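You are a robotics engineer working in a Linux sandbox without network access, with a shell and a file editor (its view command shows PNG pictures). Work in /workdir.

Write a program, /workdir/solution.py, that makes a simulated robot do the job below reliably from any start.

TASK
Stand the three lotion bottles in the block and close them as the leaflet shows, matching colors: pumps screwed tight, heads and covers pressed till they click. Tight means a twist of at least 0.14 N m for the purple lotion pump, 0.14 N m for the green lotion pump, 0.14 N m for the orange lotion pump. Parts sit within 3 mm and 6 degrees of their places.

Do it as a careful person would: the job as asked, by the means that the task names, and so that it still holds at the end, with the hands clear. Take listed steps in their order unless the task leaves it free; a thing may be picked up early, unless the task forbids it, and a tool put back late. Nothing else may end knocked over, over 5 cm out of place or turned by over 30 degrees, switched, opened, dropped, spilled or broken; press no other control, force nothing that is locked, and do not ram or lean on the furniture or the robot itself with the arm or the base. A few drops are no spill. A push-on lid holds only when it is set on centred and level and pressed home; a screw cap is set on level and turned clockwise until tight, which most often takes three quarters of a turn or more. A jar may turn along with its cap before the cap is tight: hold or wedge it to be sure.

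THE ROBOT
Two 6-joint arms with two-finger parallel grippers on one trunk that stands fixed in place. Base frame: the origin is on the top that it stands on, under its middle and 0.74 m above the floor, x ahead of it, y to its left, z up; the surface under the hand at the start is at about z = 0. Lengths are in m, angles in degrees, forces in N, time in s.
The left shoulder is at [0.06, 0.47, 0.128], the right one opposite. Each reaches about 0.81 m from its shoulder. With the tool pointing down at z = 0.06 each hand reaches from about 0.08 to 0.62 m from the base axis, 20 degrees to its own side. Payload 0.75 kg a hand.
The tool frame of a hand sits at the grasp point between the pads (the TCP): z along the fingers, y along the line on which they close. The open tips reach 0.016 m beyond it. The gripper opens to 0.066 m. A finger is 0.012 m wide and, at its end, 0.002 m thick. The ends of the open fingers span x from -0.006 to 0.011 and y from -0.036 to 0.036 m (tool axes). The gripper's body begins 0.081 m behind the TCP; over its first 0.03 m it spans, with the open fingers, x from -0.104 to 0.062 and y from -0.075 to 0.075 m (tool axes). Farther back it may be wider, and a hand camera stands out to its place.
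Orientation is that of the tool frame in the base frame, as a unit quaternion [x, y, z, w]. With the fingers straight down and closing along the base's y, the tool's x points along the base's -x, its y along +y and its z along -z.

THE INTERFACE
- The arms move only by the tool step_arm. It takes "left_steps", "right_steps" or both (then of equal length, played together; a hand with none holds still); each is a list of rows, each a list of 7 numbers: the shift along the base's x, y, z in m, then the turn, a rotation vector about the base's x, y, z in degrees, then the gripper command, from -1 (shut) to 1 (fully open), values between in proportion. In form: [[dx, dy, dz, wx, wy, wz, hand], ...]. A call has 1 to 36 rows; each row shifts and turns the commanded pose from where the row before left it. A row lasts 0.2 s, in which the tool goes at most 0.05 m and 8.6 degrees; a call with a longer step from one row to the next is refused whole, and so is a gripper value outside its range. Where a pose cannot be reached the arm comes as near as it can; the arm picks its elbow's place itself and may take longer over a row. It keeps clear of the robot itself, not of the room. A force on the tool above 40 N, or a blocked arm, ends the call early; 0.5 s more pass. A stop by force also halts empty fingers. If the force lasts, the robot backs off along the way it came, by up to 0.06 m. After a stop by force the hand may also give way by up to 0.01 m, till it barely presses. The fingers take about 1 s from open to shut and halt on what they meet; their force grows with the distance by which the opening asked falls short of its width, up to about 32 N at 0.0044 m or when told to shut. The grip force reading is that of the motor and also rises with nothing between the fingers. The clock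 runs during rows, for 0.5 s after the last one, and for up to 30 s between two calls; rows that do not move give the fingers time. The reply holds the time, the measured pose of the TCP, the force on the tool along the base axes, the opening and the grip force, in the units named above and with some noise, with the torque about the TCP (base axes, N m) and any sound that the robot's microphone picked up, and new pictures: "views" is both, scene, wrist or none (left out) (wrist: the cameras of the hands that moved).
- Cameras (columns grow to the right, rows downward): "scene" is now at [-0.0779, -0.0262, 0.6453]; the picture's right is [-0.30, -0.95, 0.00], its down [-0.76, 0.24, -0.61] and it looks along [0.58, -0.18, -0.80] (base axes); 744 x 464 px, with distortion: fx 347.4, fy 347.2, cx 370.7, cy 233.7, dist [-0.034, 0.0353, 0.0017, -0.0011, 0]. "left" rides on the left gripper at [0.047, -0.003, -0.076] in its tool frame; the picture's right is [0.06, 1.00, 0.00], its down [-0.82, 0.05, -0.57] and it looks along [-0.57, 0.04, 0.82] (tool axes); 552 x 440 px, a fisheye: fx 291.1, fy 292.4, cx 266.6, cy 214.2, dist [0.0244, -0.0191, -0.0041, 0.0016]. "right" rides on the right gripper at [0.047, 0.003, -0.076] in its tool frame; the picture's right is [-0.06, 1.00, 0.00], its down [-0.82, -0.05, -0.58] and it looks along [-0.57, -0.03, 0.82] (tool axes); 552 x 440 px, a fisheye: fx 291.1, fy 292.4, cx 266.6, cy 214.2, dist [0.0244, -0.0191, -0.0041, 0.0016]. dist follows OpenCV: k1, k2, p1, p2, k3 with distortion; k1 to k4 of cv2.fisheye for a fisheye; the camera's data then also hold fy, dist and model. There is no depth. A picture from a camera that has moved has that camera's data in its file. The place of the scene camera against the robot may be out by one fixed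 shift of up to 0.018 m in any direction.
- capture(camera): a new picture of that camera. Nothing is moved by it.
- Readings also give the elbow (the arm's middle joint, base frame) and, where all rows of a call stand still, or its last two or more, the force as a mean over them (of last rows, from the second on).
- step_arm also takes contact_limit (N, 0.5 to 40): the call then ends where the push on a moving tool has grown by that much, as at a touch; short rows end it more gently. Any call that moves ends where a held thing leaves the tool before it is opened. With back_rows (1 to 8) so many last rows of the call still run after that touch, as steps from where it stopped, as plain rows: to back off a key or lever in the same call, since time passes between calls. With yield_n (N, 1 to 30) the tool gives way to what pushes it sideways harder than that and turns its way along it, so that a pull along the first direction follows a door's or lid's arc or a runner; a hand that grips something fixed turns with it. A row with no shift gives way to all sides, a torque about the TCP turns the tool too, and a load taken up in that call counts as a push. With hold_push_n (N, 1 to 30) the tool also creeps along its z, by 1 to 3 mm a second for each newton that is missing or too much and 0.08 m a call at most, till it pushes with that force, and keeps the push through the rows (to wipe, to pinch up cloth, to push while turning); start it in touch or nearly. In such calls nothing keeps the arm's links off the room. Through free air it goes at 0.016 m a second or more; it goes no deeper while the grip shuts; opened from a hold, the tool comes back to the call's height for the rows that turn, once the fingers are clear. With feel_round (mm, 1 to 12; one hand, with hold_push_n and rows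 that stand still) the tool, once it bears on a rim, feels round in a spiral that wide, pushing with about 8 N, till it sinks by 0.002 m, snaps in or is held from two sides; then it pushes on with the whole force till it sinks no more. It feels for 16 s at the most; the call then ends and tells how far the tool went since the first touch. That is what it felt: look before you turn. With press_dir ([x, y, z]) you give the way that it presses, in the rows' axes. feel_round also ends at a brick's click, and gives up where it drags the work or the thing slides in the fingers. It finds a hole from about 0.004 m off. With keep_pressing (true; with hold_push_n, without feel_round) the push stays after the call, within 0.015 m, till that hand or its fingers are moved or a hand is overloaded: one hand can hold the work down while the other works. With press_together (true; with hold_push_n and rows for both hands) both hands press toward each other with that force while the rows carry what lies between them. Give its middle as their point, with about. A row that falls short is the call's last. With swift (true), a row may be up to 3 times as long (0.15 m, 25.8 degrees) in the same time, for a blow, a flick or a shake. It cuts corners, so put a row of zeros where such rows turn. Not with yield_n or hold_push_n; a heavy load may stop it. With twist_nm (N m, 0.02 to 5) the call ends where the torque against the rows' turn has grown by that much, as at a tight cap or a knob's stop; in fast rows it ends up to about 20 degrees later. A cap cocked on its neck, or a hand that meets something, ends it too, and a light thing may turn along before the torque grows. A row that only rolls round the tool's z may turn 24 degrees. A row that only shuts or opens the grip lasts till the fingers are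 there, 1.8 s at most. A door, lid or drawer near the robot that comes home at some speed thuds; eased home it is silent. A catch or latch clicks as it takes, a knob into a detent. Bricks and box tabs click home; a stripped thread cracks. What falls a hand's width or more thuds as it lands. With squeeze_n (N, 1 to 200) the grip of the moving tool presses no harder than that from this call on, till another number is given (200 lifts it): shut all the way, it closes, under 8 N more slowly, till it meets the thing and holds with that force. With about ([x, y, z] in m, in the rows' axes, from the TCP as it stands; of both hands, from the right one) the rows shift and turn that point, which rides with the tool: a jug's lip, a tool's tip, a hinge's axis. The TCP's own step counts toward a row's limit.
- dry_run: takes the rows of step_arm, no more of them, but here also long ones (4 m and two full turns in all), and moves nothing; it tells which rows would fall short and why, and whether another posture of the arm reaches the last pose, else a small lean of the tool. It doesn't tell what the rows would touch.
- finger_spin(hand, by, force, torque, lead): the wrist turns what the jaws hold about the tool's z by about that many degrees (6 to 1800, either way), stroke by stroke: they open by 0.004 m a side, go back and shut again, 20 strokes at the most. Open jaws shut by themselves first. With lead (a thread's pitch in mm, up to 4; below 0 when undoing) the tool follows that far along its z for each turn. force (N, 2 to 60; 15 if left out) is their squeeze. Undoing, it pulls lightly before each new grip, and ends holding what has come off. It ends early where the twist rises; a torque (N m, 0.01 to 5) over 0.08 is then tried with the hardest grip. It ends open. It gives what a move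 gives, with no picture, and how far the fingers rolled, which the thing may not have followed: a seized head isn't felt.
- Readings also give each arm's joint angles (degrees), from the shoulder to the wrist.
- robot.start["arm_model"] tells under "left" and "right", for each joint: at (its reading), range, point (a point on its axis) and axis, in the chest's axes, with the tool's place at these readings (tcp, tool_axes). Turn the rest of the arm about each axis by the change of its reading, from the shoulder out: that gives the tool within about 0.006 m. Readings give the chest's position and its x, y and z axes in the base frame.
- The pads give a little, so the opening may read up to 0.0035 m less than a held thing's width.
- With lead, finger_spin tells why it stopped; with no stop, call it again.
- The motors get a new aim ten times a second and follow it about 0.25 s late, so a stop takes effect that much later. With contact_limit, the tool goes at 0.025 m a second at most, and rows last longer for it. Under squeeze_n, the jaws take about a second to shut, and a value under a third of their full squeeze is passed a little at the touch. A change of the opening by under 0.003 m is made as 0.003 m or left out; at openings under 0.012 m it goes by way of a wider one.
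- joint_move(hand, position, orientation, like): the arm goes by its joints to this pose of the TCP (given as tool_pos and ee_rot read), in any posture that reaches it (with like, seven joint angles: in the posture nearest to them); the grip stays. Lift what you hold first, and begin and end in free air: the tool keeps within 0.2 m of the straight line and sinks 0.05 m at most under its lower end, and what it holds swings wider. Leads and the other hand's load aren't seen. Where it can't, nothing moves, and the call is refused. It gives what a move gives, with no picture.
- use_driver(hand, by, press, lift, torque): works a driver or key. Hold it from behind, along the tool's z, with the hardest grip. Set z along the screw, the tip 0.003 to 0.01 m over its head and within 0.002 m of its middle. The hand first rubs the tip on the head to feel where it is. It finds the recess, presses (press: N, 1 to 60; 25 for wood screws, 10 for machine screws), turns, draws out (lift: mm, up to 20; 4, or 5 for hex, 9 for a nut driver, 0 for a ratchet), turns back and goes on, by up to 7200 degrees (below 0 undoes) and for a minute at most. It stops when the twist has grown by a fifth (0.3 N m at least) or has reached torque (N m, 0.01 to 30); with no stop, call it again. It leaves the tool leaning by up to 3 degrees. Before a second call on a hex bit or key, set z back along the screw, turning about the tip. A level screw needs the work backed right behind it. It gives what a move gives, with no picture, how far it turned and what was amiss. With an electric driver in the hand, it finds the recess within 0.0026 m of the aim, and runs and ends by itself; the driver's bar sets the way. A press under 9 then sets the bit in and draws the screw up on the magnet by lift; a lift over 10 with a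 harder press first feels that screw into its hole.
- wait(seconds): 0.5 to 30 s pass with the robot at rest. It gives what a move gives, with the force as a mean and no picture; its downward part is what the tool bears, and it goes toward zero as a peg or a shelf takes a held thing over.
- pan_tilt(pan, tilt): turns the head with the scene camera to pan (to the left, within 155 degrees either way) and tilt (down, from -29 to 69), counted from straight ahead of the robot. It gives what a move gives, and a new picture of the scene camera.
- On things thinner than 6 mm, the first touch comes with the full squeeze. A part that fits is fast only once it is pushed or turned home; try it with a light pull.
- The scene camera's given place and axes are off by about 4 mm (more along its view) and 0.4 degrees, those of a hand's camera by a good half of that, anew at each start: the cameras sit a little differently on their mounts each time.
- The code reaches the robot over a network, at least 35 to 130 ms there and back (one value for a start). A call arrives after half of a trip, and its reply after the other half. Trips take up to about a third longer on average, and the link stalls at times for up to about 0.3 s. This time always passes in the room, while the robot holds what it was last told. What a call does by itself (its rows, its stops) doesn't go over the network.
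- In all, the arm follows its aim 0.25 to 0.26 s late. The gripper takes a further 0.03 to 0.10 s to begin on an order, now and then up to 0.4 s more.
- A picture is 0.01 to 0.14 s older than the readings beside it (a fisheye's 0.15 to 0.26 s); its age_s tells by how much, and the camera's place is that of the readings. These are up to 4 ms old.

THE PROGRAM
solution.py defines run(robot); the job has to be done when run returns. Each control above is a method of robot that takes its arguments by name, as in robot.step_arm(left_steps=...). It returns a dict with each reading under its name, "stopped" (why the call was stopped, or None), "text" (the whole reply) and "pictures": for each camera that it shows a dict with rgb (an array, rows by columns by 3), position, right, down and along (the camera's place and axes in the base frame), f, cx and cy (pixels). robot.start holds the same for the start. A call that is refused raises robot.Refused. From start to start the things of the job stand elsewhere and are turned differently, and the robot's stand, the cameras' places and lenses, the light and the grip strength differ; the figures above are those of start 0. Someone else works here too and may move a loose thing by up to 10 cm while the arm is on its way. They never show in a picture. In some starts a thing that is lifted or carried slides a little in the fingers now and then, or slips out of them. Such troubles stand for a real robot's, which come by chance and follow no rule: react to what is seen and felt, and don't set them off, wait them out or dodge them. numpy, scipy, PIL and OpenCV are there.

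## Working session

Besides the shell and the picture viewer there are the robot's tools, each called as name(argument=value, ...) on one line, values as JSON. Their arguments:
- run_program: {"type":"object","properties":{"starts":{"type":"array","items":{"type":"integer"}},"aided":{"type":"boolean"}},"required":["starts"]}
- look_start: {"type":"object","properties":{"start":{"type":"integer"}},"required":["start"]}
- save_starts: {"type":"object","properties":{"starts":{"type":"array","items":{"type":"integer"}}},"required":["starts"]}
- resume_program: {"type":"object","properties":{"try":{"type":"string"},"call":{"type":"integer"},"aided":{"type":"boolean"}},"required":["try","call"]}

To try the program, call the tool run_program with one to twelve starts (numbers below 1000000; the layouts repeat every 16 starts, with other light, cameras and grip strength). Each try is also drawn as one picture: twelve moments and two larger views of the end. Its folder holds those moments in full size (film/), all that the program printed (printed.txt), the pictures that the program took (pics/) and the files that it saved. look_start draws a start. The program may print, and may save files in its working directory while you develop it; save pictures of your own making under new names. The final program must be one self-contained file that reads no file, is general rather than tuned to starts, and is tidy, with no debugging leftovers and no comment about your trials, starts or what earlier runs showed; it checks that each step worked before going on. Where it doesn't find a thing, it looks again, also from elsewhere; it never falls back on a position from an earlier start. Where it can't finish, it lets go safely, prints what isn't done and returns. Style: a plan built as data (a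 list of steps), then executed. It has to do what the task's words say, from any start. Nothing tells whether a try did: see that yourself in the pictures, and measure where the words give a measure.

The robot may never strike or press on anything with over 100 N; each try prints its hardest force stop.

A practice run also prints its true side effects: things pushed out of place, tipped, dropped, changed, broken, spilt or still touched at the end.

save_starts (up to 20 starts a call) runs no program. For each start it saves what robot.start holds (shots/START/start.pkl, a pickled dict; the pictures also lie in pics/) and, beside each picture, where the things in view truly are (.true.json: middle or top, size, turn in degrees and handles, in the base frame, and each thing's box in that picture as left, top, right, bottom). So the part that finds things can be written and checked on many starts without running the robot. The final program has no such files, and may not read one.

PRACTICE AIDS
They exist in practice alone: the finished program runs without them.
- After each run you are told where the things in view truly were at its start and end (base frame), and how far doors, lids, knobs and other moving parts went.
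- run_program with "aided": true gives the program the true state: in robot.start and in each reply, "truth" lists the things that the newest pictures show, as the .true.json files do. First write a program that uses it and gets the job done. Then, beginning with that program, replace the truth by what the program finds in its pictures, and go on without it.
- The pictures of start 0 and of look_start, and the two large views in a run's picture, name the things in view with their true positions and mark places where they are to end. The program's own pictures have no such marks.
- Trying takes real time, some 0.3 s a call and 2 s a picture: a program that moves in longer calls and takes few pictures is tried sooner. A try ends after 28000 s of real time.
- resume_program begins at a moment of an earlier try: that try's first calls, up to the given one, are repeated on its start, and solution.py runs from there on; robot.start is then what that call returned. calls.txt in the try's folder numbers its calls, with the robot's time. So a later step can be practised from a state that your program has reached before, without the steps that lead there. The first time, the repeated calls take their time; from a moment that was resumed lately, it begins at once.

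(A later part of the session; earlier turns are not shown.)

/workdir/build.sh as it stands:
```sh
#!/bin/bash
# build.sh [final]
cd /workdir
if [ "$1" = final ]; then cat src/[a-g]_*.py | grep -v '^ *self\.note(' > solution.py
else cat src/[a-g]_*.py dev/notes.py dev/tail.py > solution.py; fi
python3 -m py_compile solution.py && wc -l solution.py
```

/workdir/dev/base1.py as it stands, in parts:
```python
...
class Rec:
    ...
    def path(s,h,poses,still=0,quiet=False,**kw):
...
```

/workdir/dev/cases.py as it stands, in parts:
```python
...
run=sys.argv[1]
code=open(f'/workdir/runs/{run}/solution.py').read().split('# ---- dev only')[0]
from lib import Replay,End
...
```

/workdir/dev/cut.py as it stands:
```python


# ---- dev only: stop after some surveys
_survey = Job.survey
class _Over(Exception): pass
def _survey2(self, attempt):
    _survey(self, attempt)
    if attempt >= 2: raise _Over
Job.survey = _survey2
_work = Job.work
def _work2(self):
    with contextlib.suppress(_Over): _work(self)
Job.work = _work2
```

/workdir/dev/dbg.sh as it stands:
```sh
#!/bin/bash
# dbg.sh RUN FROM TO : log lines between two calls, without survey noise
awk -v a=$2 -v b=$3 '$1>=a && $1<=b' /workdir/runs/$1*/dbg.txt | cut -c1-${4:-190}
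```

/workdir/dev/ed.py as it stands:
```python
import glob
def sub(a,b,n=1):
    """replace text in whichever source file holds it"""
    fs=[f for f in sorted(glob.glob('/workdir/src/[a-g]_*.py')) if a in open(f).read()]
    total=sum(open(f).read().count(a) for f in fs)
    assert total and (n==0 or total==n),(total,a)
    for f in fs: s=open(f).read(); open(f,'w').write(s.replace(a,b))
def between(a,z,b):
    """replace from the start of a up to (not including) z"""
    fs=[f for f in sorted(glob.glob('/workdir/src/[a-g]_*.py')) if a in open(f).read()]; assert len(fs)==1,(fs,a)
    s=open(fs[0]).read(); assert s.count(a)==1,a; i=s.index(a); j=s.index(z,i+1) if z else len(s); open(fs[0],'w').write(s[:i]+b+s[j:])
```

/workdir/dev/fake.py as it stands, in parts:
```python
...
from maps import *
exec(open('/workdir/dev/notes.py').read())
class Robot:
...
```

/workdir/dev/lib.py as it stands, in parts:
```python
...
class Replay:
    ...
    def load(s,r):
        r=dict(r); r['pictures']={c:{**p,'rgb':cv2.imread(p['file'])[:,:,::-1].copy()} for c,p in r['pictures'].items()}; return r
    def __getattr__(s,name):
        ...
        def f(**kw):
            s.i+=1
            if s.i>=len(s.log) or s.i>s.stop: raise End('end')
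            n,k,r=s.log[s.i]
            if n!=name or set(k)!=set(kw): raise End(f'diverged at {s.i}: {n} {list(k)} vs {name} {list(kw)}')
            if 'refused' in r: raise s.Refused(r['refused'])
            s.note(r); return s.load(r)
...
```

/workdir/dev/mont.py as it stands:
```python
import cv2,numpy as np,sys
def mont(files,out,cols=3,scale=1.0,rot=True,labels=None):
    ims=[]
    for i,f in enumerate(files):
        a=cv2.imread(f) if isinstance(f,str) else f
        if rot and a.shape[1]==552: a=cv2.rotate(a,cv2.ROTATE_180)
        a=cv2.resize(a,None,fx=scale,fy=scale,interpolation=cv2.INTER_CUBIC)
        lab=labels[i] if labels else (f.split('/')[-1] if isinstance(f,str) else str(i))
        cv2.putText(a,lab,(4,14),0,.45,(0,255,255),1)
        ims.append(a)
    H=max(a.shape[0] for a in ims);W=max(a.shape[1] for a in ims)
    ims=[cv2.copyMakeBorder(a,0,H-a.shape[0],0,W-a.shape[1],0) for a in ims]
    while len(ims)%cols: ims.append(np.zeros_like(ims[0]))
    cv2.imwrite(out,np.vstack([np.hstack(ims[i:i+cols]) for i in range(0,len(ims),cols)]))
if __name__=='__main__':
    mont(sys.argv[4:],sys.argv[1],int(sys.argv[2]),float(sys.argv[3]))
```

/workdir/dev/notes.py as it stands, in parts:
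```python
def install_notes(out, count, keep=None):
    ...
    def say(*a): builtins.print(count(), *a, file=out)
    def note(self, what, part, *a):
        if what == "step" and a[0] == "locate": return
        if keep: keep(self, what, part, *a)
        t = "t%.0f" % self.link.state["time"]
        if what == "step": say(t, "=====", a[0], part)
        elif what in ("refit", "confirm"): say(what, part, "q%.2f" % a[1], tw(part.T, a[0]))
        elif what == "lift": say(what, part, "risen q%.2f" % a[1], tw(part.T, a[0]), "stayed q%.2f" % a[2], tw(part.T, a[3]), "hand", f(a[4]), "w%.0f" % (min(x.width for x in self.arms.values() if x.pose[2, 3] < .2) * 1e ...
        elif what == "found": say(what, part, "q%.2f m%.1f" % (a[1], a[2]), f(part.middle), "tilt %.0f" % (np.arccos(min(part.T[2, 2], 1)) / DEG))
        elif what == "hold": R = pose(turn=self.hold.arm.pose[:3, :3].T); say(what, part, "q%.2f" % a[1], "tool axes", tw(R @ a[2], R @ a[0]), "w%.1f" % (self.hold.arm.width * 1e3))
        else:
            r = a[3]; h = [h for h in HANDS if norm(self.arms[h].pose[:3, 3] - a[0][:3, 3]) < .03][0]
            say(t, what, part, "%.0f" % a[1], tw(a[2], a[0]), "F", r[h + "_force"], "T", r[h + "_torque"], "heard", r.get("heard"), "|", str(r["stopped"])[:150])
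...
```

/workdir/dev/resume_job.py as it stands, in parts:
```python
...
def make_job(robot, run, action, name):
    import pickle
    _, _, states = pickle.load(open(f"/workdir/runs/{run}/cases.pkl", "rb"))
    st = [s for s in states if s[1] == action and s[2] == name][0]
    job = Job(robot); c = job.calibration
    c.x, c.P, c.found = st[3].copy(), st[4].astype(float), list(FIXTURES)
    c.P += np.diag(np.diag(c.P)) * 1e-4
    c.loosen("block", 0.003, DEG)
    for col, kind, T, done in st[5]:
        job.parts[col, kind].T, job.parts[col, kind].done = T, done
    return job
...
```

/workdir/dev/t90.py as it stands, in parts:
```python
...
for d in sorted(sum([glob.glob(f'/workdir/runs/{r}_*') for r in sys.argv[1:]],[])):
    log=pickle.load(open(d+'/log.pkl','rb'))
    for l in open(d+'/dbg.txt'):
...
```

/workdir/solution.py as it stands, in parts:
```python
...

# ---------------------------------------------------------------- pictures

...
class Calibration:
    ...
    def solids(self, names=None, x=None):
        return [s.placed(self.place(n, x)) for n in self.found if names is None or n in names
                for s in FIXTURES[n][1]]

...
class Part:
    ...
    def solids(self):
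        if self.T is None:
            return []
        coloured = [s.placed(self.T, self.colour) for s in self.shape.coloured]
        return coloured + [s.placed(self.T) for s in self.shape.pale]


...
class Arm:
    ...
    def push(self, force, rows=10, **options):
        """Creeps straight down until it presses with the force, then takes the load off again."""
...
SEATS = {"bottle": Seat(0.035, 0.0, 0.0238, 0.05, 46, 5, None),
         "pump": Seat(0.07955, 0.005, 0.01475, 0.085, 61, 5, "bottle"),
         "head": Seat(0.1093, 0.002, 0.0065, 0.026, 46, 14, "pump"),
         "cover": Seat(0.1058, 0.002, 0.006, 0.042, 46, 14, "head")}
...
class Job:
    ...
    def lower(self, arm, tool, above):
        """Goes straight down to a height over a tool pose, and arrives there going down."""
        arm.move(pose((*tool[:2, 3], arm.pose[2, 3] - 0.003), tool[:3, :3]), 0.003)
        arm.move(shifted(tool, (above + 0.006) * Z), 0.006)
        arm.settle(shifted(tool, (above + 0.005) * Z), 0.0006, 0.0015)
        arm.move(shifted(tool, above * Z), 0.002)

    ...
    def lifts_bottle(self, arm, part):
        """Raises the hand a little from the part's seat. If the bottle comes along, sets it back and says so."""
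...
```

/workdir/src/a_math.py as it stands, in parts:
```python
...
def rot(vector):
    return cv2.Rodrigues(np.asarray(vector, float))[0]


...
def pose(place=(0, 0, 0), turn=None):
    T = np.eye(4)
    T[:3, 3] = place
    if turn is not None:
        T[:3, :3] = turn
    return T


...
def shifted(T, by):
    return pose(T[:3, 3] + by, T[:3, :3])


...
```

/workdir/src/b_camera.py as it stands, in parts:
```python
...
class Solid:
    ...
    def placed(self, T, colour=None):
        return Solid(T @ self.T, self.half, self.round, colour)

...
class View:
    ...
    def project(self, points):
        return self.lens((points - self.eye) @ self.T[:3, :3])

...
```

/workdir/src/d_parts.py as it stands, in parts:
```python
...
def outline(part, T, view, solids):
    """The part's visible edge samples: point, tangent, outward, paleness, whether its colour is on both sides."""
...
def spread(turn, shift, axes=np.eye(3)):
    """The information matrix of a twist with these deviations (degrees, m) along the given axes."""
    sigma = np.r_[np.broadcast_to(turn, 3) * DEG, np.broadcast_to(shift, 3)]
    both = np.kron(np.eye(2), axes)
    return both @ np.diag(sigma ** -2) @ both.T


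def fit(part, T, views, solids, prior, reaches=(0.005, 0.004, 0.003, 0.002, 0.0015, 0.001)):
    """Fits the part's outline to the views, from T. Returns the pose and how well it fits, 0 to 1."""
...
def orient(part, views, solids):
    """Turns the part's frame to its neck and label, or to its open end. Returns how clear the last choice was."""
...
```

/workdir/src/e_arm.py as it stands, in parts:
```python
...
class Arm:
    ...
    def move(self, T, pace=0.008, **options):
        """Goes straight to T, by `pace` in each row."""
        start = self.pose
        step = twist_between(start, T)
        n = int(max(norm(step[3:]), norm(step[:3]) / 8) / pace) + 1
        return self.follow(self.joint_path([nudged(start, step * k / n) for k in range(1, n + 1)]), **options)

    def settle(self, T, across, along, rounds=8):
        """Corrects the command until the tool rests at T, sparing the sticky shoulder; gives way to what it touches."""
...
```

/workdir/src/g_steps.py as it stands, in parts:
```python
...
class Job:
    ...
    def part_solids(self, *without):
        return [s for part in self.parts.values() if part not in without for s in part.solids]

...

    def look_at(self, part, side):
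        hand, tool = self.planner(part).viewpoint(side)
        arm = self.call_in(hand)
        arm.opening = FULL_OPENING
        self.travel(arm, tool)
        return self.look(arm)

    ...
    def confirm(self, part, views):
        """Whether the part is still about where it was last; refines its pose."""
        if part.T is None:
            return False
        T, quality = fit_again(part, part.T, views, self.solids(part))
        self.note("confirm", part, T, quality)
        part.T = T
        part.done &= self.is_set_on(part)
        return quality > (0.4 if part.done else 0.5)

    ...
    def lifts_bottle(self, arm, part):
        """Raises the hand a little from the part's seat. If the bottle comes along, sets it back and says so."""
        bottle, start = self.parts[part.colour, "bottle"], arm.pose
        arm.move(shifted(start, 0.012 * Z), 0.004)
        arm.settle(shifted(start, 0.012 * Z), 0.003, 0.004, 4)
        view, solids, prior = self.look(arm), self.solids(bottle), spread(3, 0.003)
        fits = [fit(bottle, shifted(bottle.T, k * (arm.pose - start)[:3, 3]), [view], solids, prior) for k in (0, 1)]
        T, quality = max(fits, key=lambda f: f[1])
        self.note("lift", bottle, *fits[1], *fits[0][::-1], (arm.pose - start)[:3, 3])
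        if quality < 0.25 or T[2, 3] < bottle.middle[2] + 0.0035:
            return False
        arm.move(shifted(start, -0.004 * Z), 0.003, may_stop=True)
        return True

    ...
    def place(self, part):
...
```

```bash
cd /workdir && sh dev/dbg.sh 053_start130 358 520 170 | grep -v -E "travel (left|right) \[|   look 1|   move" | head -50; cat > dev/replay.py <<'EOF'
"""replay a dev run's program against its log; hook(ns) may patch it"""
import pickle, sys, os, cv2, numpy as np
class Done(BaseException): pass
class Robot:
    class Refused(Exception): pass
    def __init__(s, run):
        s.dir = f"/workdir/runs/{run}"; s.log = pickle.load(open(s.dir + "/log.pkl", "rb")); s.i = 0; s.n = 0; s.start = s.fill(s.log[0][2])
    def fill(s, r):
        r = dict(r); r["pictures"] = {c: dict(p, rgb=cv2.imread(f"{s.dir}/pics/{s.files(c).pop(0)}")[..., ::-1].copy()) for c, p in r.get("pictures", {}).items()}; return r
    def files(s, c):
        d = s.__dict__.setdefault("_f", {})
        if c not in d: d[c] = sorted((f for f in os.listdir(s.dir + "/pics") if f.endswith(c + ".png")), key=lambda f: int(f.split("_")[0]))
        return d[c]
    def __getattr__(s, name):
        def f(**kw):
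            s.i += 1
            if s.i >= len(s.log): raise Done
            n, k, r = s.log[s.i]
            if n != name or set(k) != set(kw): print("diverged at", s.i); raise Done
            if "refused" in r: raise s.Refused(r["refused"])
            return s.fill(r)
        return f
def replay(run, hook, src=None):
    import types
    m = types.ModuleType("sol"); sys.modules["sol"] = m
    exec(compile(src or open(f"/workdir/runs/{run}/solution.py").read(), "sol", "exec"), m.__dict__)
    R = Robot(run); hook(m, R); os.makedirs(f"/workdir/tmp/replay/{run}", exist_ok=True); os.chdir(f"/workdir/tmp/replay/{run}")
    try: m.run(R)
    except Done: pass
EOF
cat > dev/t91.py <<'EOF'
from replay import *
run = sys.argv[1]; out = []
def hook(m, R):
    lb, look = m.Job.lifts_bottle, m.Job.look
    def lift(self, arm, part):
        start = arm.pose; self.want = (start, part)
        return lb(self, arm, part)
    def look2(self, arm):
        v = look(self, arm)
        if getattr(self, "want", None):
            start, part = self.want; self.want = None
            truth = {t["name"]: t for t in R.log[R.i][2].get("truth", [])}
            out.append(pickle.dumps(dict(run=run, call=R.i, view=v, start=start, tool=arm.pose, width=arm.width, part=(part.colour, part.kind), parts=self.parts, fixtures=self.calibration.solids(), truth=truth)))
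        return v
    find = m.Job.find
    def find2(self, parts, views):
        if parts and R.i > 100: pickle.dump(dict(parts=parts, all=self.parts, views=views, cal=self.calibration), open(f"/workdir/tmp/find_{run}_{R.i}.pkl", "wb"))
        return find(self, parts, views)
    m.Job.lifts_bottle, m.Job.look, m.Job.find = lift, look2, find2
replay(run, hook)
pickle.dump(out, open(f"/workdir/tmp/lifts_{run}.pkl", "wb")); print(run, len(out))
EOF
cd dev; nproc; export OMP_NUM_THREADS=1 OPENBLAS_NUM_THREADS=1; (for r in 148 153; do timeout 280 python3 t91.py 053_start$r 2>&1 | tail -3; done & for r in 139 130; do timeout 450 python3 t91.py 053_start$r 2>&1 | tail -3; done; wait); ls -la ../tmp/*.pkl | tail; df -h /workdir | tail -1
```

```text
359 t1038 stroke green pump 240 [-0.7 -0.6 -3.4][0.2 -0.3 0.0] F [1.7, -0.6, 11.7] T [0.1, 0.2, 0.02] heard None | None
360    settle 0 [-0.4 0.2 -1.3][0.1 0.0 -0.1]
361 lift green bottle risen q0.55 [-0.6 0.5 12.0][-0.1 -0.2 0.3] stayed q0.56 [-0.4 0.6 0.0][0.4 0.2 0.1] hand [-0.0 0.4 11.5] w28
363 strokeplan left lean 0 count 33
366 refit green pump q0.09 [-0.6 -1.1 -0.1][0.0 -0.0 -0.0]
366    trouble in execute : the green pump does not sit right
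382    trouble in travel : the left arm has no free way
412 confirm purple cover q0.64 [0.1 -0.2 0.1][0.1 0.1 -0.5]
412 confirm purple head q0.60 [0.1 0.0 0.2][-0.2 0.1 -0.6]
412 confirm purple pump q0.73 [-0.5 0.0 0.2][0.2 -0.2 0.0]
412 confirm green cover q0.71 [0.3 -0.1 0.5][1.1 -1.0 -1.0]
412 confirm green head q0.83 [-0.2 -0.1 -0.1][-0.2 0.6 -0.5]
412 confirm green pump q0.13 [-3.7 -1.3 0.8][-0.9 0.6 -0.5]
412 confirm green bottle q0.15 [0.6 -0.5 -1.5][0.3 -0.5 0.1]
412 confirm orange cover q0.81 [0.1 -0.4 -0.1][-0.2 -0.0 -1.5]
412 confirm orange head q0.61 [0.3 -0.2 0.1][-0.3 -0.4 0.4]
412 confirm orange pump q0.80 [0.7 -2.4 0.9][1.7 -0.2 0.5]
424 found green bottle q0.47 m0.7 [358.8 79.9 60.0] tilt 58
424 ##### surveyed
424 t1287 ===== place green bottle
424 route green bottle right lean -21 w42 o60 c0.12  -> [230.0 90.0 45.4] up1
426 refit green bottle q0.62 [-0.0 0.4 -0.2][0.0 0.3 0.1]
427    settle 0 [0.1 0.1 1.1][-0.0 0.3 -0.1]
432    settle 4 [-0.5 -0.7 -0.6][0.2 -0.3 -0.2]
435 hold green bottle q0.42 tool axes [-0.5 0.0 0.5][0.1 -0.2 -0.1] w40.6
438 hold green bottle q0.44 tool axes [-0.4 -0.1 -0.0][0.1 0.2 -0.3] w40.6
438 release lean 38 c0.11 q [77.2 25.6 87.1 -19.1 28.9 26.8]
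443    settle 3 [0.3 0.5 0.9][0.5 -0.2 0.9]
447 refit green bottle q0.65 [2.6 0.8 -0.1][0.3 0.0 -0.4]
447 route green bottle left lean 0 w42 o60 c0.05  -> seat
450 refit green bottle q0.49 [-0.1 0.1 0.0][-0.1 0.0 -0.1]
451    settle 0 [-0.3 0.1 1.8][-0.0 -0.2 0.0]
453    settle 1 [-0.9 -0.2 -0.4][-0.4 -0.0 0.1]
456 hold green bottle q0.37 tool axes [0.1 0.4 -0.3][0.2 0.3 0.0] w40.6
458 hold green bottle q0.43 tool axes [-0.1 -0.3 0.2][-0.1 0.5 0.0] w40.6
458 release lean 0 c0.01 q [52.1 26.3 72.6 -0.6 81.7 -37.6]
461    settle 1 [0.1 0.3 0.3][0.1 -0.0 0.0]
464 t1395 felt green bottle 0 [-1.3 -0.4 -1.3][0.3 -0.2 -0.2] F [-0.6, 3.3, -1.5] T [-0.19, -0.15, 0.11] heard None | None
467 refit green bottle q0.50 [-0.4 0.4 -0.7][0.6 -0.1 0.0]
467    trouble in execute : the green pump was not found
516 confirm purple cover q0.66 [0.0 -0.1 0.0][-0.2 -0.4 1.9]
516 confirm purple head q0.66 [-0.0 -0.2 -0.3][-0.1 0.1 0.0]
516 confirm purple pump q0.76 [-0.4 0.1 0.4][-0.0 -0.2 -1.2]
516 confirm green cover q0.78 [-0.3 0.1 -0.5][-0.9 0.7 1.0]
516 confirm green head q0.85 [-0.0 -0.0 0.1][-0.2 -0.5 -0.1]
516 confirm green bottle q0.56 [-1.0 0.6 -0.2][0.0 -0.4 0.6]
516 confirm orange cover q0.75 [-0.2 0.2 -0.2][0.3 0.0 -0.2]
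516 confirm orange head q0.64 [0.0 0.0 -0.1][-0.2 -0.7 -0.6]
516 confirm orange pump q0.77 [0.6 0.1 0.3][1.0 -0.1 -0.3]
516 found green pump q0.72 m1.0 [357.5 89.4 101.0] tilt 0
2
All three bottles are closed.
cpu 70 calls 643
053_start139 22
All three bottles are closed.
cpu 80 calls 677
053_start148 18
All three bottles are closed.
cpu 109 calls 694
053_start153 21
Looking again: the green pump was not found.
cpu 254 calls 517
053_start130 12
-rw-r--r-- 1 agent agent     2157 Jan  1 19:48 ../tmp/parts14.pkl
-rw-r--r-- 1 agent agent     2157 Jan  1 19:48 ../tmp/parts15.pkl
-rw-r--r-- 1 agent agent     2157 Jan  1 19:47 ../tmp/parts2.pkl
-rw-r--r-- 1 agent agent     2157 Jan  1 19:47 ../tmp/parts3.pkl
-rw-r--r-- 1 agent agent     2157 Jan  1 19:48 ../tmp/parts4.pkl
-rw-r--r-- 1 agent agent     2157 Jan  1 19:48 ../tmp/parts5.pkl
-rw-r--r-- 1 agent agent     2157 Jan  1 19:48 ../tmp/parts6.pkl
-rw-r--r-- 1 agent agent     2157 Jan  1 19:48 ../tmp/parts7.pkl
-rw-r--r-- 1 agent agent     2157 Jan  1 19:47 ../tmp/parts8.pkl
-rw-r--r-- 1 agent agent     2157 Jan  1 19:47 ../tmp/parts9.pkl
/dev/vda        252G  3.2G   79G   4% /
```

```bash
cd /workdir/dev && cat > liftlib.py <<'EOF'
import pickle, sys, types, glob
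m = types.ModuleType("sol"); sys.modules["sol"] = m
exec(compile("".join(open(f).read() for f in sorted(glob.glob("/workdir/src/[a-g]_*.py"))), "sol", "exec"), m.__dict__)
from sol import *
C = [pickle.loads(b) for f in sorted(glob.glob("/workdir/tmp/lifts_*.pkl")) for b in pickle.load(open(f, "rb"))]
for c in C:
    t = c["truth"].get(c["part"][0] + " lotion bottle"); c["rise"] = t["centre"][2] - 0.063 if t else np.nan
EOF
cat > t92.py <<'EOF'
from liftlib import *
from mont import mont
ims = []
for c in C:
    if c["width"] < .04 or c["call"] in (343, 271):
        v = c["view"]; b = c["parts"][c["part"][0], "bottle"]; im = v.image.astype(np.uint8)[..., ::-1].copy()
        solids = c["fixtures"] + [s for p in c["parts"].values() if p is not b for s in p.solids]
        for k, col in ((0, (0, 0, 255)), (1, (255, 255, 0))):
            e = outline(b, shifted(b.T, k * (c["tool"] - c["start"])[:3, 3]), v, solids)
            for p in v.project(e[:, :3]): cv2.circle(im, tuple(p.round().astype(int)), 1, col, -1)
        ims.append((im, "%s %d %s %.0f" % (c["run"][-3:], c["call"], c["part"][1], c["rise"] * 1e3)))
print([l for _, l in ims])
sel = [i for i in ims if i[1].split()[1] in ("361", "271", "283", "393", "487", "441")]
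mont([i for i, _ in sel], "/workdir/tmp/m.png", 3, 0.9, labels=[l for _, l in sel])
EOF
python3 t92.py
```

```text
['130 196 pump 13', '130 271 pump 0', '130 282 pump 13', '130 361 pump 11', '139 178 pump 15', '139 250 pump 11', '139 364 pump 11', '139 414 head 11', '139 441 head 14', '139 487 cover 0', '139 592 cover 0', '148 182 pump 9', '148 283 pump 9', '148 343 pump 0', '148 355 pump 13', '148 437 head 15', '148 461 head 11', '148 488 cover 0', '148 624 cover 14', '153 203 pump 11', '153 276 pump 8', '153 343 pump 0', '153 393 pump 11', '153 466 head 12', '153 496 head 12', '153 528 cover 0', '153 586 cover 11']
```

View /workdir/tmp/m.png

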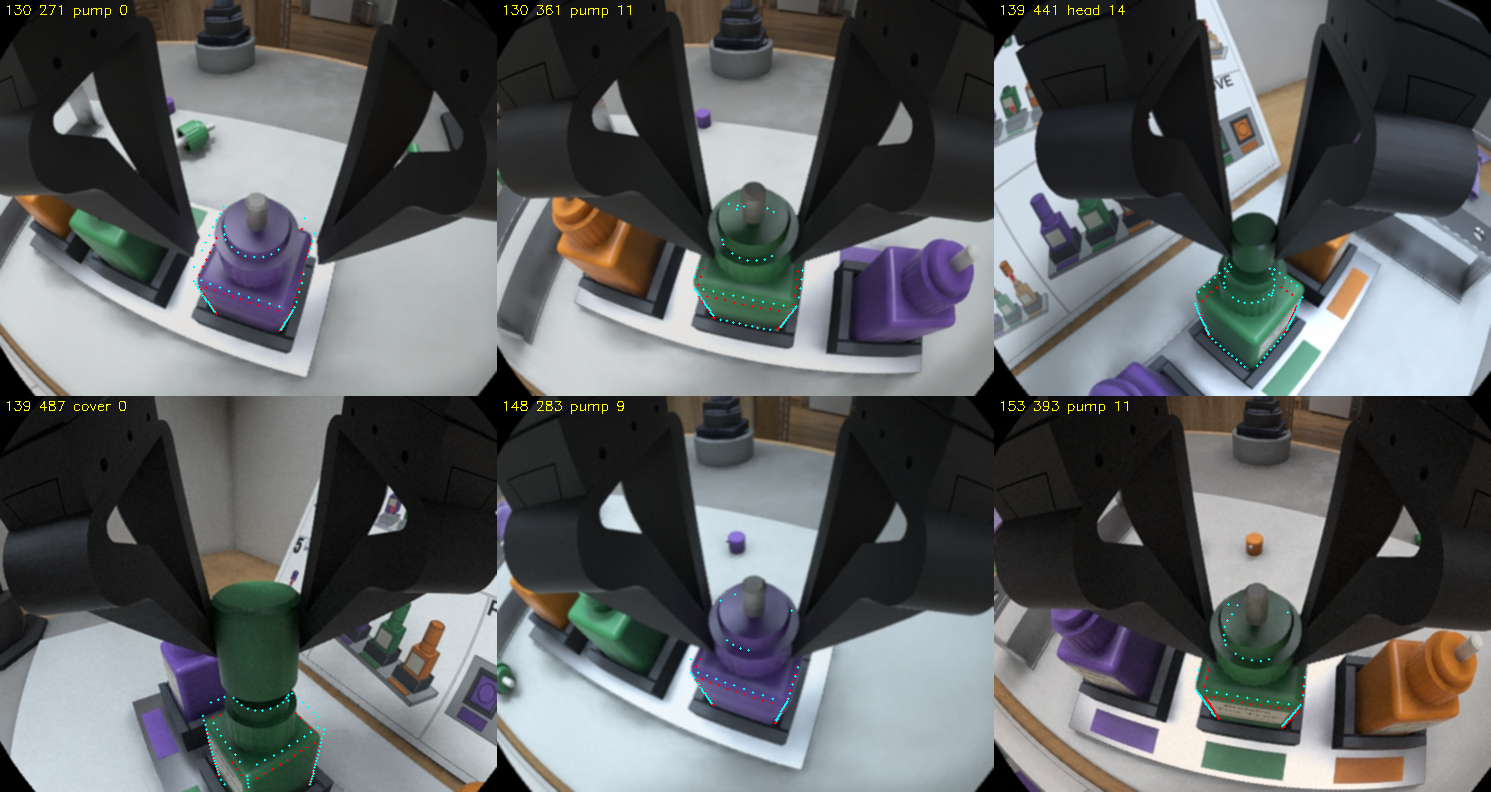

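```bash
cd /workdir/dev && cat > t93.py <<'EOF'
from liftlib import *
def score(c, k, prior, reaches):
    v = c["view"]; col, kind = c["part"]; shift = k * (c["tool"] - c["start"])[:3, 3]
    kinds = ["bottle", "pump"] + ["head"] * (kind == "cover")
    stack = [c["parts"][col, n] for n in kinds]
    rest = c["fixtures"] + [s for p in c["parts"].values() if p not in stack for s in p.solids]
    return [fit(p, shifted(p.T, shift), [v], rest + [s.placed(pose(shift), s.colour) for o in stack if o is not p for s in o.solids], prior, reaches)[1] for p in stack[:2]]
for prior, reaches in ((spread(3, .003), (.003, .002, .0015, .001)), (spread(3, (.003, .003, .001)), (0.005, 0.004, 0.003, 0.002, 0.0015, 0.001))):
    rows = []
    for c in C:
        a, b = np.array(score(c, 0, prior, reaches)), np.array(score(c, 1, prior, reaches))
        rows.append((c["rise"] > .003, (b - a).sum(), c["run"][-3:], c["call"], c["part"][1], a.round(2), b.round(2)))
    for r in sorted((r for r in rows if r[0]), key=lambda r: r[1])[:7]: print(*r)
    for r in sorted((r for r in rows if not r[0]), key=lambda r: -r[1])[:6]: print(*r)
    print()
EOF
python3 t93.py
```

```text
True 0.10065421721067097 148 283 pump [0.44 0.26] [0.45 0.35]
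True 0.20323569942830583 148 461 head [0.45 0.32] [0.58 0.39]
True 0.2140083869384292 153 393 pump [0.38 0.13] [0.38 0.34]
True 0.21869779044465162 153 203 pump [0.59 0.16] [0.62 0.35]
True 0.2332739998584424 148 437 head [0.23 0.12] [0.39 0.2 ]
True 0.23402550849618214 130 361 pump [0.55 0.18] [0.59 0.37]
True 0.29557961898584373 130 282 pump [0.43 0.17] [0.49 0.4 ]
False 0.3107679037530321 139 592 cover [0.6  0.53] [0.8  0.63]
False -0.020194473712513095 148 488 cover [0.41 0.41] [0.34 0.46]
False -0.18986071496333973 139 487 cover [0.41 0.48] [0.31 0.4 ]
False -0.2521847121511157 148 268 pump [0.48 0.37] [0.46 0.15]
False -0.2966512435516341 130 287 pump [0.51 0.45] [0.44 0.22]
False -0.3004570942505863 139 167 pump [0.43 0.47] [0.39 0.21]

True 0.08937463343454882 148 283 pump [0.44 0.26] [0.46 0.33]
True 0.19740055617770436 153 393 pump [0.37 0.14] [0.37 0.34]
True 0.20224256334237922 148 461 head [0.45 0.32] [0.58 0.39]
True 0.22658261395455845 153 203 pump [0.59 0.16] [0.61 0.36]
True 0.22707324171294302 130 361 pump [0.55 0.18] [0.6  0.37]
True 0.24780982788274533 148 437 head [0.22 0.12] [0.37 0.21]
True 0.27261746802395675 130 282 pump [0.43 0.17] [0.49 0.39]
False 0.7143810273952175 139 592 cover [0.6  0.11] [0.79 0.62]
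False 0.01623815175292531 148 488 cover [0.4  0.41] [0.38 0.45]
False -0.20026361137511128 139 487 cover [0.42 0.49] [0.31 0.4 ]
False -0.23590302907631164 148 268 pump [0.47 0.37] [0.45 0.15]
False -0.2830770234411015 148 212 pump [0.65 0.46] [0.6  0.22]
False -0.29800528261257536 139 167 pump [0.43 0.45] [0.38 0.21]
```

```bash
cd /workdir/dev && sed -i 's/("361", "271", "283", "393", "487", "441")/("592", "488")/; s/3, 0.9, labels/2, 1.2, labels/' t92.py && python3 t92.py >/dev/null; python3 - <<'EOF'
from liftlib import *
for c in C:
    if c["call"] in (592, 488): print(c["call"], {k: (t["centre"], t.get("tilt")) for k, t in c["truth"].items() if k.startswith("orange")})
EOF
sh dbg.sh 053_start139 578 600 170
```

```text
592 {'orange lotion bottle': ([0.382, -0.007, 0.063], 0), 'orange lotion pump': ([0.382, -0.007, 0.081], 0), 'orange pump head': ([0.382, -0.007, 0.13], 0), 'orange pump cover': ([0.383, -0.008, 0.139], 1)}
488 {'orange lotion bottle': ([0.353, 0.004, 0.063], 0), 'orange lotion pump': ([0.354, 0.004, 0.081], 0), 'orange pump head': ([0.354, 0.004, 0.13], 1), 'orange pump cover': ([0.354, 0.005, 0.139], 2)}
578    look 1 bl 85/110 bo 36/36 ra 19/21 stray [-0.1 -0.1 0.0][0.0 -0.0 -0.0]
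578 hold orange cover q0.73 tool axes [0.1 0.1 -0.5][0.0 0.0 0.0] w29.2
579    travel right [391.1 -13.9 174.9] [-0.1 -1.8 -1.0][0.2 0.2 0.6]
580    look 1 bl 142/158 bo 56/56 ra 32/34 stray [0.1 -0.0 0.0][-0.0 -0.0 0.0]
580 hold orange cover q0.61 tool axes [0.5 0.5 -0.2][0.1 -0.2 0.1] w29.2
580 hold orange cover q0.75 tool axes [-0.6 0.4 4.3][0.0 0.0 0.0] w29.2
580 release lean -38 c0.54 q [43.9 32.8 60.7 33.3 76.4 101.0]
580 refit orange head q0.00 [0.0 0.0 0.0][0.0 0.0 0.0]
581    move [0.5 0.0 1.1][-0.0 0.1 -0.1] [5.9, 5.3, 1.2]
582    move [0.3 -0.7 -4.2][-0.3 0.4 -0.4] [1.2, 0.6, 2.0]
586    settle 4 [-0.1 0.3 -1.4][-0.2 0.3 -0.3]
587    move [-0.2 0.3 -0.4][-0.1 -0.1 0.2] [3.3, 2.4, 1.4]
590 t1469 felt orange cover 0 [-0.7 1.2 -4.0][1.4 -0.8 -1.1] F [2.5, 2.1, 13.1] T [-0.06, 0.15, 0.13] heard None | None
591    move [1.6 -0.3 -1.5][-0.3 -0.4 0.2] [-1.7, 0.6, -2.2]
591    settle 0 [1.6 -0.3 -1.5][-0.3 -0.4 0.2]
592    look 1 bl 130/143 bo 46/46 ra 30/31 stray [0.0 -0.1 0.0][-0.0 -0.0 0.0]
592 lift orange bottle risen q0.79 [1.8 -0.4 11.2][-1.8 -0.0 0.2] stayed q0.60 [0.1 0.1 0.0][-0.1 0.1 0.1] hand [1.8 -0.0 11.2] w29
593    move [0.8 0.7 3.7][0.4 0.1 -0.2] [3.4, -0.1, 11.0]
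596 t1480 felt orange cover 1 [-0.2 4.2 -6.1][3.5 -0.8 -2.3] F [0.2, -4.2, 22.5] T [-0.12, 0.38, 0.11] heard snap | None
598    move [-1.4 2.2 2.2][0.3 -0.4 0.5] [-0.7, -0.3, -2.8]
599    look 1 bl 187/193 bo 60/60 ra 36/39 stray [0.1 -0.0 -0.0][-0.0 -0.0 0.0]
599 refit orange cover q0.67 [0.9 0.4 1.0][-0.2 0.6 -0.0]
599 t1485 ===== press orange cover
600    travel right [300.0 -420.0 250.0] [0.7 -0.1 -1.7][0.0 0.1 -0.2]
```

View /workdir/tmp/m.png

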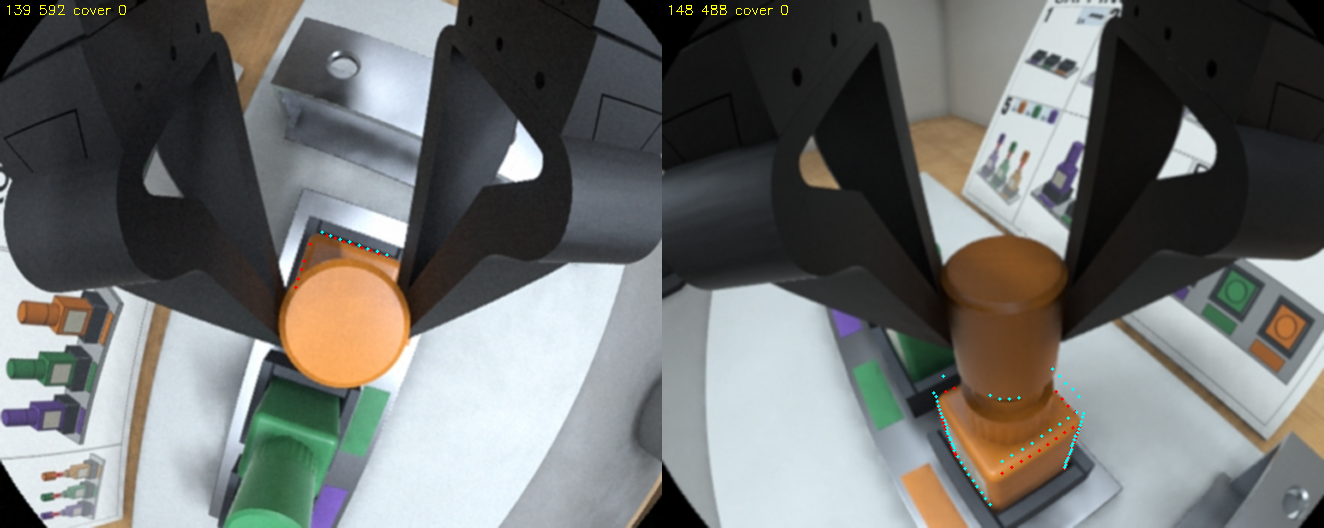

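```bash
cd /workdir && python3 - <<'EOF'
import sys; sys.path.insert(0,'dev')
from ed import *
between('''        bottle, start = self.parts[part.colour, "bottle"], arm.pose
''', '''            return False
        arm.move(shifted(start, -0.004''', '''        start = arm.pose
        arm.move(shifted(start, 0.013 * Z), 0.004)
        arm.settle(shifted(start, 0.013 * Z), 0.003, 0.004, 4)
        if not self.has_moved(part.colour, (arm.pose - start)[:3, 3], self.look(arm)):
''')
sub('''    def look_at(self, part, side):''', '''    def has_moved(self, colour, shift, view):
        """Whether the picture shows a bottle, with what is on it, shifted like this rather than in its place."""
        stack = [p for p in self.parts.values() if p.colour == colour and self.is_set_on(p)]

        def match(part, by):
            solids = [s.placed(pose(by), s.colour) for p in stack if p is not part for s in p.solids]
            return fit(part, shifted(part.T, by), [view], solids + self.solids(*stack), spread(3, 0.002))[1]

        moved, stayed = (sum(match(part, by) for part in stack) for by in (shift, 0 * Z))
        self.note("lift", stack[0], moved, stayed, shift, len(stack))
        return moved > stayed + 0.03

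    def look_at(self, part, side):''')
s=open('dev/notes.py').read(); i=s.index('        elif what == "lift"'); j=s.index('\n',i)
open('dev/notes.py','w').write(s[:i]+'''        elif what == "lift": say(what, part, "risen %.2f stayed %.2f" % a[:2], "hand", f(a[2]), "n", a[3], "w%.0f" % (min(x.width for x in self.arms.values() if x.pose[2, 3] < .2) * 1e3))'''+s[j:])
EOF
cd dev; cat > t94.py <<'EOF'
from liftlib import *
class J(Job):
    def __init__(s, c): s.parts, s.c = c["parts"], c
    def is_set_on(s, p): return p.done or p.kind == "pump" and p.colour == s.c["part"][0]
    def solids(s, *w): return s.c["fixtures"] + s.part_solids(*w)
    def note(s, w, p, a, b, *k): s.d = a - b
rows = []
for c in C:
    j = J(c); j.has_moved(c["part"][0], (c["tool"] - c["start"])[:3, 3], c["view"]); rows.append((c["rise"] > .003, round(j.d, 2)))
print(sorted(d for t, d in rows if t)); print(sorted(d for t, d in rows if not t))
# label check in the pocket
for f in sorted(glob.glob("/workdir/tmp/find_*.pkl")):
    D = pickle.load(open(f, "rb"))
    for p in D["all"].values():
        if p.kind == "bottle" and p.T is not None and p.done:
            T = p.T; solids = D["cal"].solids() + [s for o in D["all"].values() if o is not p for s in o.solids]; res = []
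            for k in range(4):
                p.T = T @ pose(turn=rot(Z * k * np.pi / 2)); cl = orient(p, D["views"], solids); res.append((round(cl, 2), np.allclose(p.T, T)))
            p.T = T; print(f[-12:], p, res)
EOF
python3 t94.py
```

```text
[0.09, 0.2, 0.22, 0.24, 0.24, 0.25, 0.28, 0.29, 0.29, 0.32, 0.33, 0.35, 0.4, 0.4, 0.41, 0.5, 0.51, 0.56, 0.57, 0.8]
[-0.81, -0.78, -0.77, -0.77, -0.75, -0.74, -0.73, -0.7, -0.7, -0.69, -0.65, -0.63, -0.57, -0.56, -0.55, -0.54, -0.54, -0.54, -0.53, -0.52, -0.52, -0.51, -0.51, -0.5, -0.5, -0.48, -0.46, -0.46, -0.46, -0.46, -0.46, -0.45, -0.44, -0.44, -0.44, -0.44, -0.42, -0.41, -0.41, -0.41, -0.38, -0.37, -0.35, -0.34, -0.32, -0.31, -0.3, -0.3, -0.3, -0.25, -0.19, -0.04, 0.3]
t130_412.pkl purple bottle [(1.64, True), (1.64, True), (1.64, True), (1.64, True)]
t130_412.pkl orange bottle [(0.76, True), (0.76, True), (0.76, True), (0.76, True)]
t130_516.pkl purple bottle [(1.48, True), (1.48, True), (1.48, True), (1.48, True)]
t130_516.pkl green bottle [(0.78, True), (0.78, True), (0.78, True), (0.78, True)]
t130_516.pkl orange bottle [(0.82, True), (0.82, True), (0.82, True), (0.82, True)]
```

```bash
cd /workdir && cat dev/slid.py; ./build.sh final; python3 dev/lint.py; ./build.sh
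```

```text
# ---- dev only: the program believes each pump higher in the fingers than it is (as after a slide), or aims beside the neck
_feel_in, _cases = Job.feel_in, {}
def _slid(self, tool):
    hold = self.hold
    if hold.part.kind == "pump" and hold.part.colour not in _cases:
        _cases[hold.part.colour] = k = len(_cases)
        up = (0.006, 0.010, 0.0)[k]
        goal = tool @ hold.grip
        hold.grip = hold.grip @ pose(up * Z)
        tool = goal @ inv(hold.grip)
        if k == 2:
            tool = shifted(tool, 0.0095 * X)
        r = _feel_in(self, tool)
        print("case", k, hold.part, "->", r)
        return r
    return _feel_in(self, tool)
Job.feel_in = _slid
def _stop(self, part):
    print("all pumps on"); raise SystemExit
_screw = Job.screw
def _screw2(self, part):
    _screw(self, part)
    if all(p.done for p in self.parts.values() if p.kind == "pump"): raise RuntimeError("test over")
Job.screw = _screw2
2168 solution.py
unused local search_fixture score
unused local label_sign part
blank runs 0
2270 solution.py
```

```bash
cd /workdir && cat > dev/cling2.py <<'EOF'


# ---- dev only: first insertions look failed, or are aimed badly
_feel0, _felt = Job.feel_in, set()
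def _feel1(self, tool):
    part = self.hold.part
    if part in _felt or part.kind == "bottle": return _feel0(self, tool)
    _felt.add(part)
    if part.kind == "pump" and part.colour != "green":
        print("FORCED not down", file=_OUT)
        seat, arm = SEATS[part.kind], self.hold.arm
        self.lower(arm, tool, seat.entry - seat.loose + 0.002)
        arm.push(seat.push, feel_round=3)
        self.note("felt", part, arm.pose, 0, tool, arm.last_push)
        self.hold.pushed = True
        stuck = self.lifts_bottle(arm, part)
        if stuck:
            arm.push(1.6 * seat.push)
            self.note("felt", part, arm.pose, 1, tool, arm.last_push)
        return stuck
    if part.colour == "green":
        print("FORCED misaim", file=_OUT)
        tool = shifted(tool, {"pump": 0.0095, "head": 0.0045, "cover": 0.005}[part.kind] * X)
    return _feel0(self, tool)
Job.feel_in = _feel1
EOF
cat dev/cling2.py dev/cut.py >> solution.py
```

```text
(no output)
```

run_program(starts=[155,144,157], aided=true)

```text
start 155: the program ran to its end; ended at 1258 s after 484 calls; force stops 0; side effects: none; picture: runs/054_start155/film.png
truly, at the start (base frame, m): capping block middle [0.369, 0.077, 0.027], turned -88.0 degrees; purple lotion bottle middle [0.319, 0.266, 0.053], turned 31.0 degrees; green lotion bottle middle [0.174, 0.311, 0.053], turned -132.0 degrees; orange lotion bottle middle [0.446, 0.296, 0.053], turned 147.0 degrees; purple lotion pump middle [0.183, -0.067, 0.025], turned -173.0 degrees; purple pump head middle [0.136, 0.004, 0.009], turned 135.0 degrees; purple pump cover middle [0.463, -0.27, 0.015], turned -2.0 degrees; green lotion pump middle [0.458, -0.092, 0.025], turned 173.0 degrees; green pump head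 middle [0.233, 0.251, 0.019], turned -50.0 degrees; green pump cover middle [0.298, -0.232, 0.028], turned 19.0 degrees; orange lotion pump middle [0.336, -0.11, 0.066], turned -90.0 degrees; orange pump head middle [0.276, 0.084, 0.019], turned 4.0 degrees; orange pump cover middle [0.127, -0.173, 0.016], turned -91.0 degrees; pump rack middle [0.336, -0.11, 0.043], turned -90.0 degrees; white prep board middle [0.326, 0.09, 0.005], turned -90.0 degrees; capping leaflet middle [0.593, 0.09, 0.133], turned -90.0 degrees
truly, at the end (base frame, m): capping block middle [0.37, 0.077, 0.027], turned -87.0 degrees; purple lotion bottle middle [0.374, 0.162, 0.063], turned -86.0 degrees; green lotion bottle middle [0.378, 0.078, 0.063], turned -88.0 degrees; orange lotion bottle middle [0.381, -0.007, 0.063], turned -87.0 degrees; purple lotion pump middle [0.374, 0.162, 0.081], turned -133.0 degrees; purple pump head middle [0.136, 0.004, 0.009], turned 135.0 degrees; purple pump cover middle [0.463, -0.27, 0.015], turned -2.0 degrees; green lotion pump middle [0.228, -0.204, 0.026], turned -89.0 degrees; green pump head middle [0.233, 0.251, 0.019], turned -50.0 degrees; green pump cover middle [0.298, -0.232, 0.028], turned 19.0 degrees; orange lotion pump middle [0.381, -0.007, 0.081], turned 71.0 degrees; orange pump head middle [0.276, 0.084, 0.019], turned 4.0 degrees; orange pump cover middle [0.127, -0.173, 0.016], turned -91.0 degrees; guest towel middle [0.296, -0.403, 0.019], its own corners [[0.24, -0.294, 0.003], [0.224, -0.432, 0.019], [0.186, -0.512, 0.007], [0.314, -0.306, 0.05]], 33% lying open; pump rack middle [0.336, -0.11, 0.043], turned -90.0 degrees; white prep board middle [0.326, 0.09, 0.005], turned -90.0 degrees
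Looking again: the right camera's pictures do not agree.
Looking again: the green pump sits badly in the fingers.
cpu 131 calls 485

start 144: the program ran to its end; ended at 1923 s after 767 calls; force stops 0; side effects: none; picture: runs/054_start144/film.png
truly, at the start (base frame, m): capping block middle [0.346, -0.01, 0.027], turned -90.0 degrees; purple lotion bottle middle [0.354, 0.173, 0.053], turned 0.0 degrees; green lotion bottle middle [0.25, 0.14, 0.053], turned 153.0 degrees; orange lotion bottle middle [0.455, 0.184, 0.053], turned 101.0 degrees; purple lotion pump middle [0.166, -0.206, 0.025], turned -126.0 degrees; purple pump head middle [0.206, -0.121, 0.019], turned 6.0 degrees; purple pump cover middle [0.508, -0.349, 0.015], turned -123.0 degrees; green lotion pump middle [0.429, -0.111, 0.025], turned -112.0 degrees; green pump head middle [0.187, 0.158, 0.019], turned 15.0 degrees; green pump cover middle [0.34, -0.339, 0.028], turned -132.0 degrees; orange lotion pump middle [0.336, -0.21, 0.066], turned -90.0 degrees; orange pump head middle [0.26, -0.088, 0.019], turned 154.0 degrees; orange pump cover middle [0.076, -0.173, 0.018], turned -45.0 degrees; pump rack middle [0.336, -0.21, 0.043], turned -90.0 degrees; white prep board middle [0.326, -0.01, 0.005], turned -90.0 degrees; capping leaflet middle [0.599, -0.013, 0.133], turned -89.0 degrees
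truly, at the end (base frame, m): capping block middle [0.347, -0.01, 0.027], turned -90.0 degrees; purple lotion bottle middle [0.356, 0.074, 0.063], turned -90.0 degrees; green lotion bottle middle [0.356, -0.01, 0.063], turned -90.0 degrees; orange lotion bottle middle [0.355, -0.095, 0.063], turned -90.0 degrees; purple lotion pump middle [0.356, 0.074, 0.081], turned -95.0 degrees; purple pump cover middle [0.356, 0.074, 0.127], turned -20.0 degrees; green lotion pump middle [0.356, -0.01, 0.081], turned -3.0 degrees; green pump cover middle [0.356, -0.01, 0.127], turned -112.0 degrees; orange lotion pump middle [0.355, -0.095, 0.081], turned 85.0 degrees; orange pump cover middle [0.356, -0.095, 0.127], turned -64.0 degrees; guest towel middle [0.296, -0.503, 0.019], its own corners [[0.24, -0.393, 0.003], [0.224, -0.532, 0.019], [0.186, -0.612, 0.007], [0.315, -0.406, 0.05]], 33% lying open; pump rack middle [0.337, -0.21, 0.043], turned -90.0 degrees
Looking again: the fingers did not close on the green pump as they should.
cpu 92 calls 768

start 157: the program ran to its end; ended at 914 s after 323 calls; force stops 0; side effects: none; picture: runs/054_start157/film.png
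truly, at the start (base frame, m): capping block middle [0.316, 0.075, 0.027], turned -89.0 degrees; purple lotion bottle middle [0.433, 0.201, 0.053], turned 82.0 degrees; green lotion bottle middle [0.226, 0.248, 0.053], turned 79.0 degrees; orange lotion bottle middle [0.337, 0.264, 0.053], turned -160.0 degrees; purple lotion pump middle [0.168, -0.184, 0.025], turned -129.0 degrees; purple pump head middle [0.23, 0.074, 0.019], turned 78.0 degrees; purple pump cover middle [0.448, -0.219, 0.027], turned 76.0 degrees; green lotion pump middle [0.407, 0.057, 0.025], turned -169.0 degrees; green pump head middle [0.179, 0.324, 0.019], turned -148.0 degrees; green pump cover middle [0.311, -0.227, 0.028], turned -104.0 degrees; orange lotion pump middle [0.336, -0.11, 0.066], turned -90.0 degrees; orange pump head middle [0.195, -0.017, 0.019], turned 73.0 degrees; orange pump cover middle [0.177, -0.294, 0.018], turned 4.0 degrees; white prep board middle [0.326, 0.09, 0.005], turned -90.0 degrees; pump rack middle [0.336, -0.11, 0.043], turned -90.0 degrees; capping leaflet middle [0.593, 0.09, 0.133], turned -90.0 degrees
truly, at the end (base frame, m): capping block middle [0.316, 0.075, 0.027], turned -89.0 degrees; purple lotion bottle middle [0.322, 0.161, 0.063], turned -89.0 degrees; green lotion bottle middle [0.324, 0.076, 0.063], turned -89.0 degrees; orange lotion bottle middle [0.325, -0.01, 0.063], turned -87.0 degrees; purple lotion pump middle [0.215, -0.202, 0.026], turned -91.0 degrees; purple pump head middle [0.23, 0.074, 0.019], turned 78.0 degrees; purple pump cover middle [0.448, -0.219, 0.027], turned 76.0 degrees; green lotion pump middle [0.444, 0.056, 0.025], turned -164.0 degrees; green pump head middle [0.179, 0.324, 0.019], turned -148.0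 degrees; green pump cover middle [0.311, -0.227, 0.028], turned -104.0 degrees; orange lotion pump middle [0.325, -0.01, 0.081], turned 107.0 degrees; orange pump head middle [0.195, -0.017, 0.019], turned 73.0 degrees; orange pump cover middle [0.177, -0.294, 0.018], turned 4.0 degrees; guest towel middle [0.296, -0.403, 0.019], its own corners [[0.24, -0.293, 0.003], [0.224, -0.432, 0.019], [0.186, -0.512, 0.007], [0.315, -0.306, 0.05]], 33% lying open; pump rack middle [0.336, -0.11, 0.043], turned -90.0 degrees; white prep board middle [0.326, 0.09, 0.005], turned -90.0 degrees
Looking again: the green pump is not in the fingers.
Looking again: the purple pump is not where it should be.
cpu 66 calls 324
```

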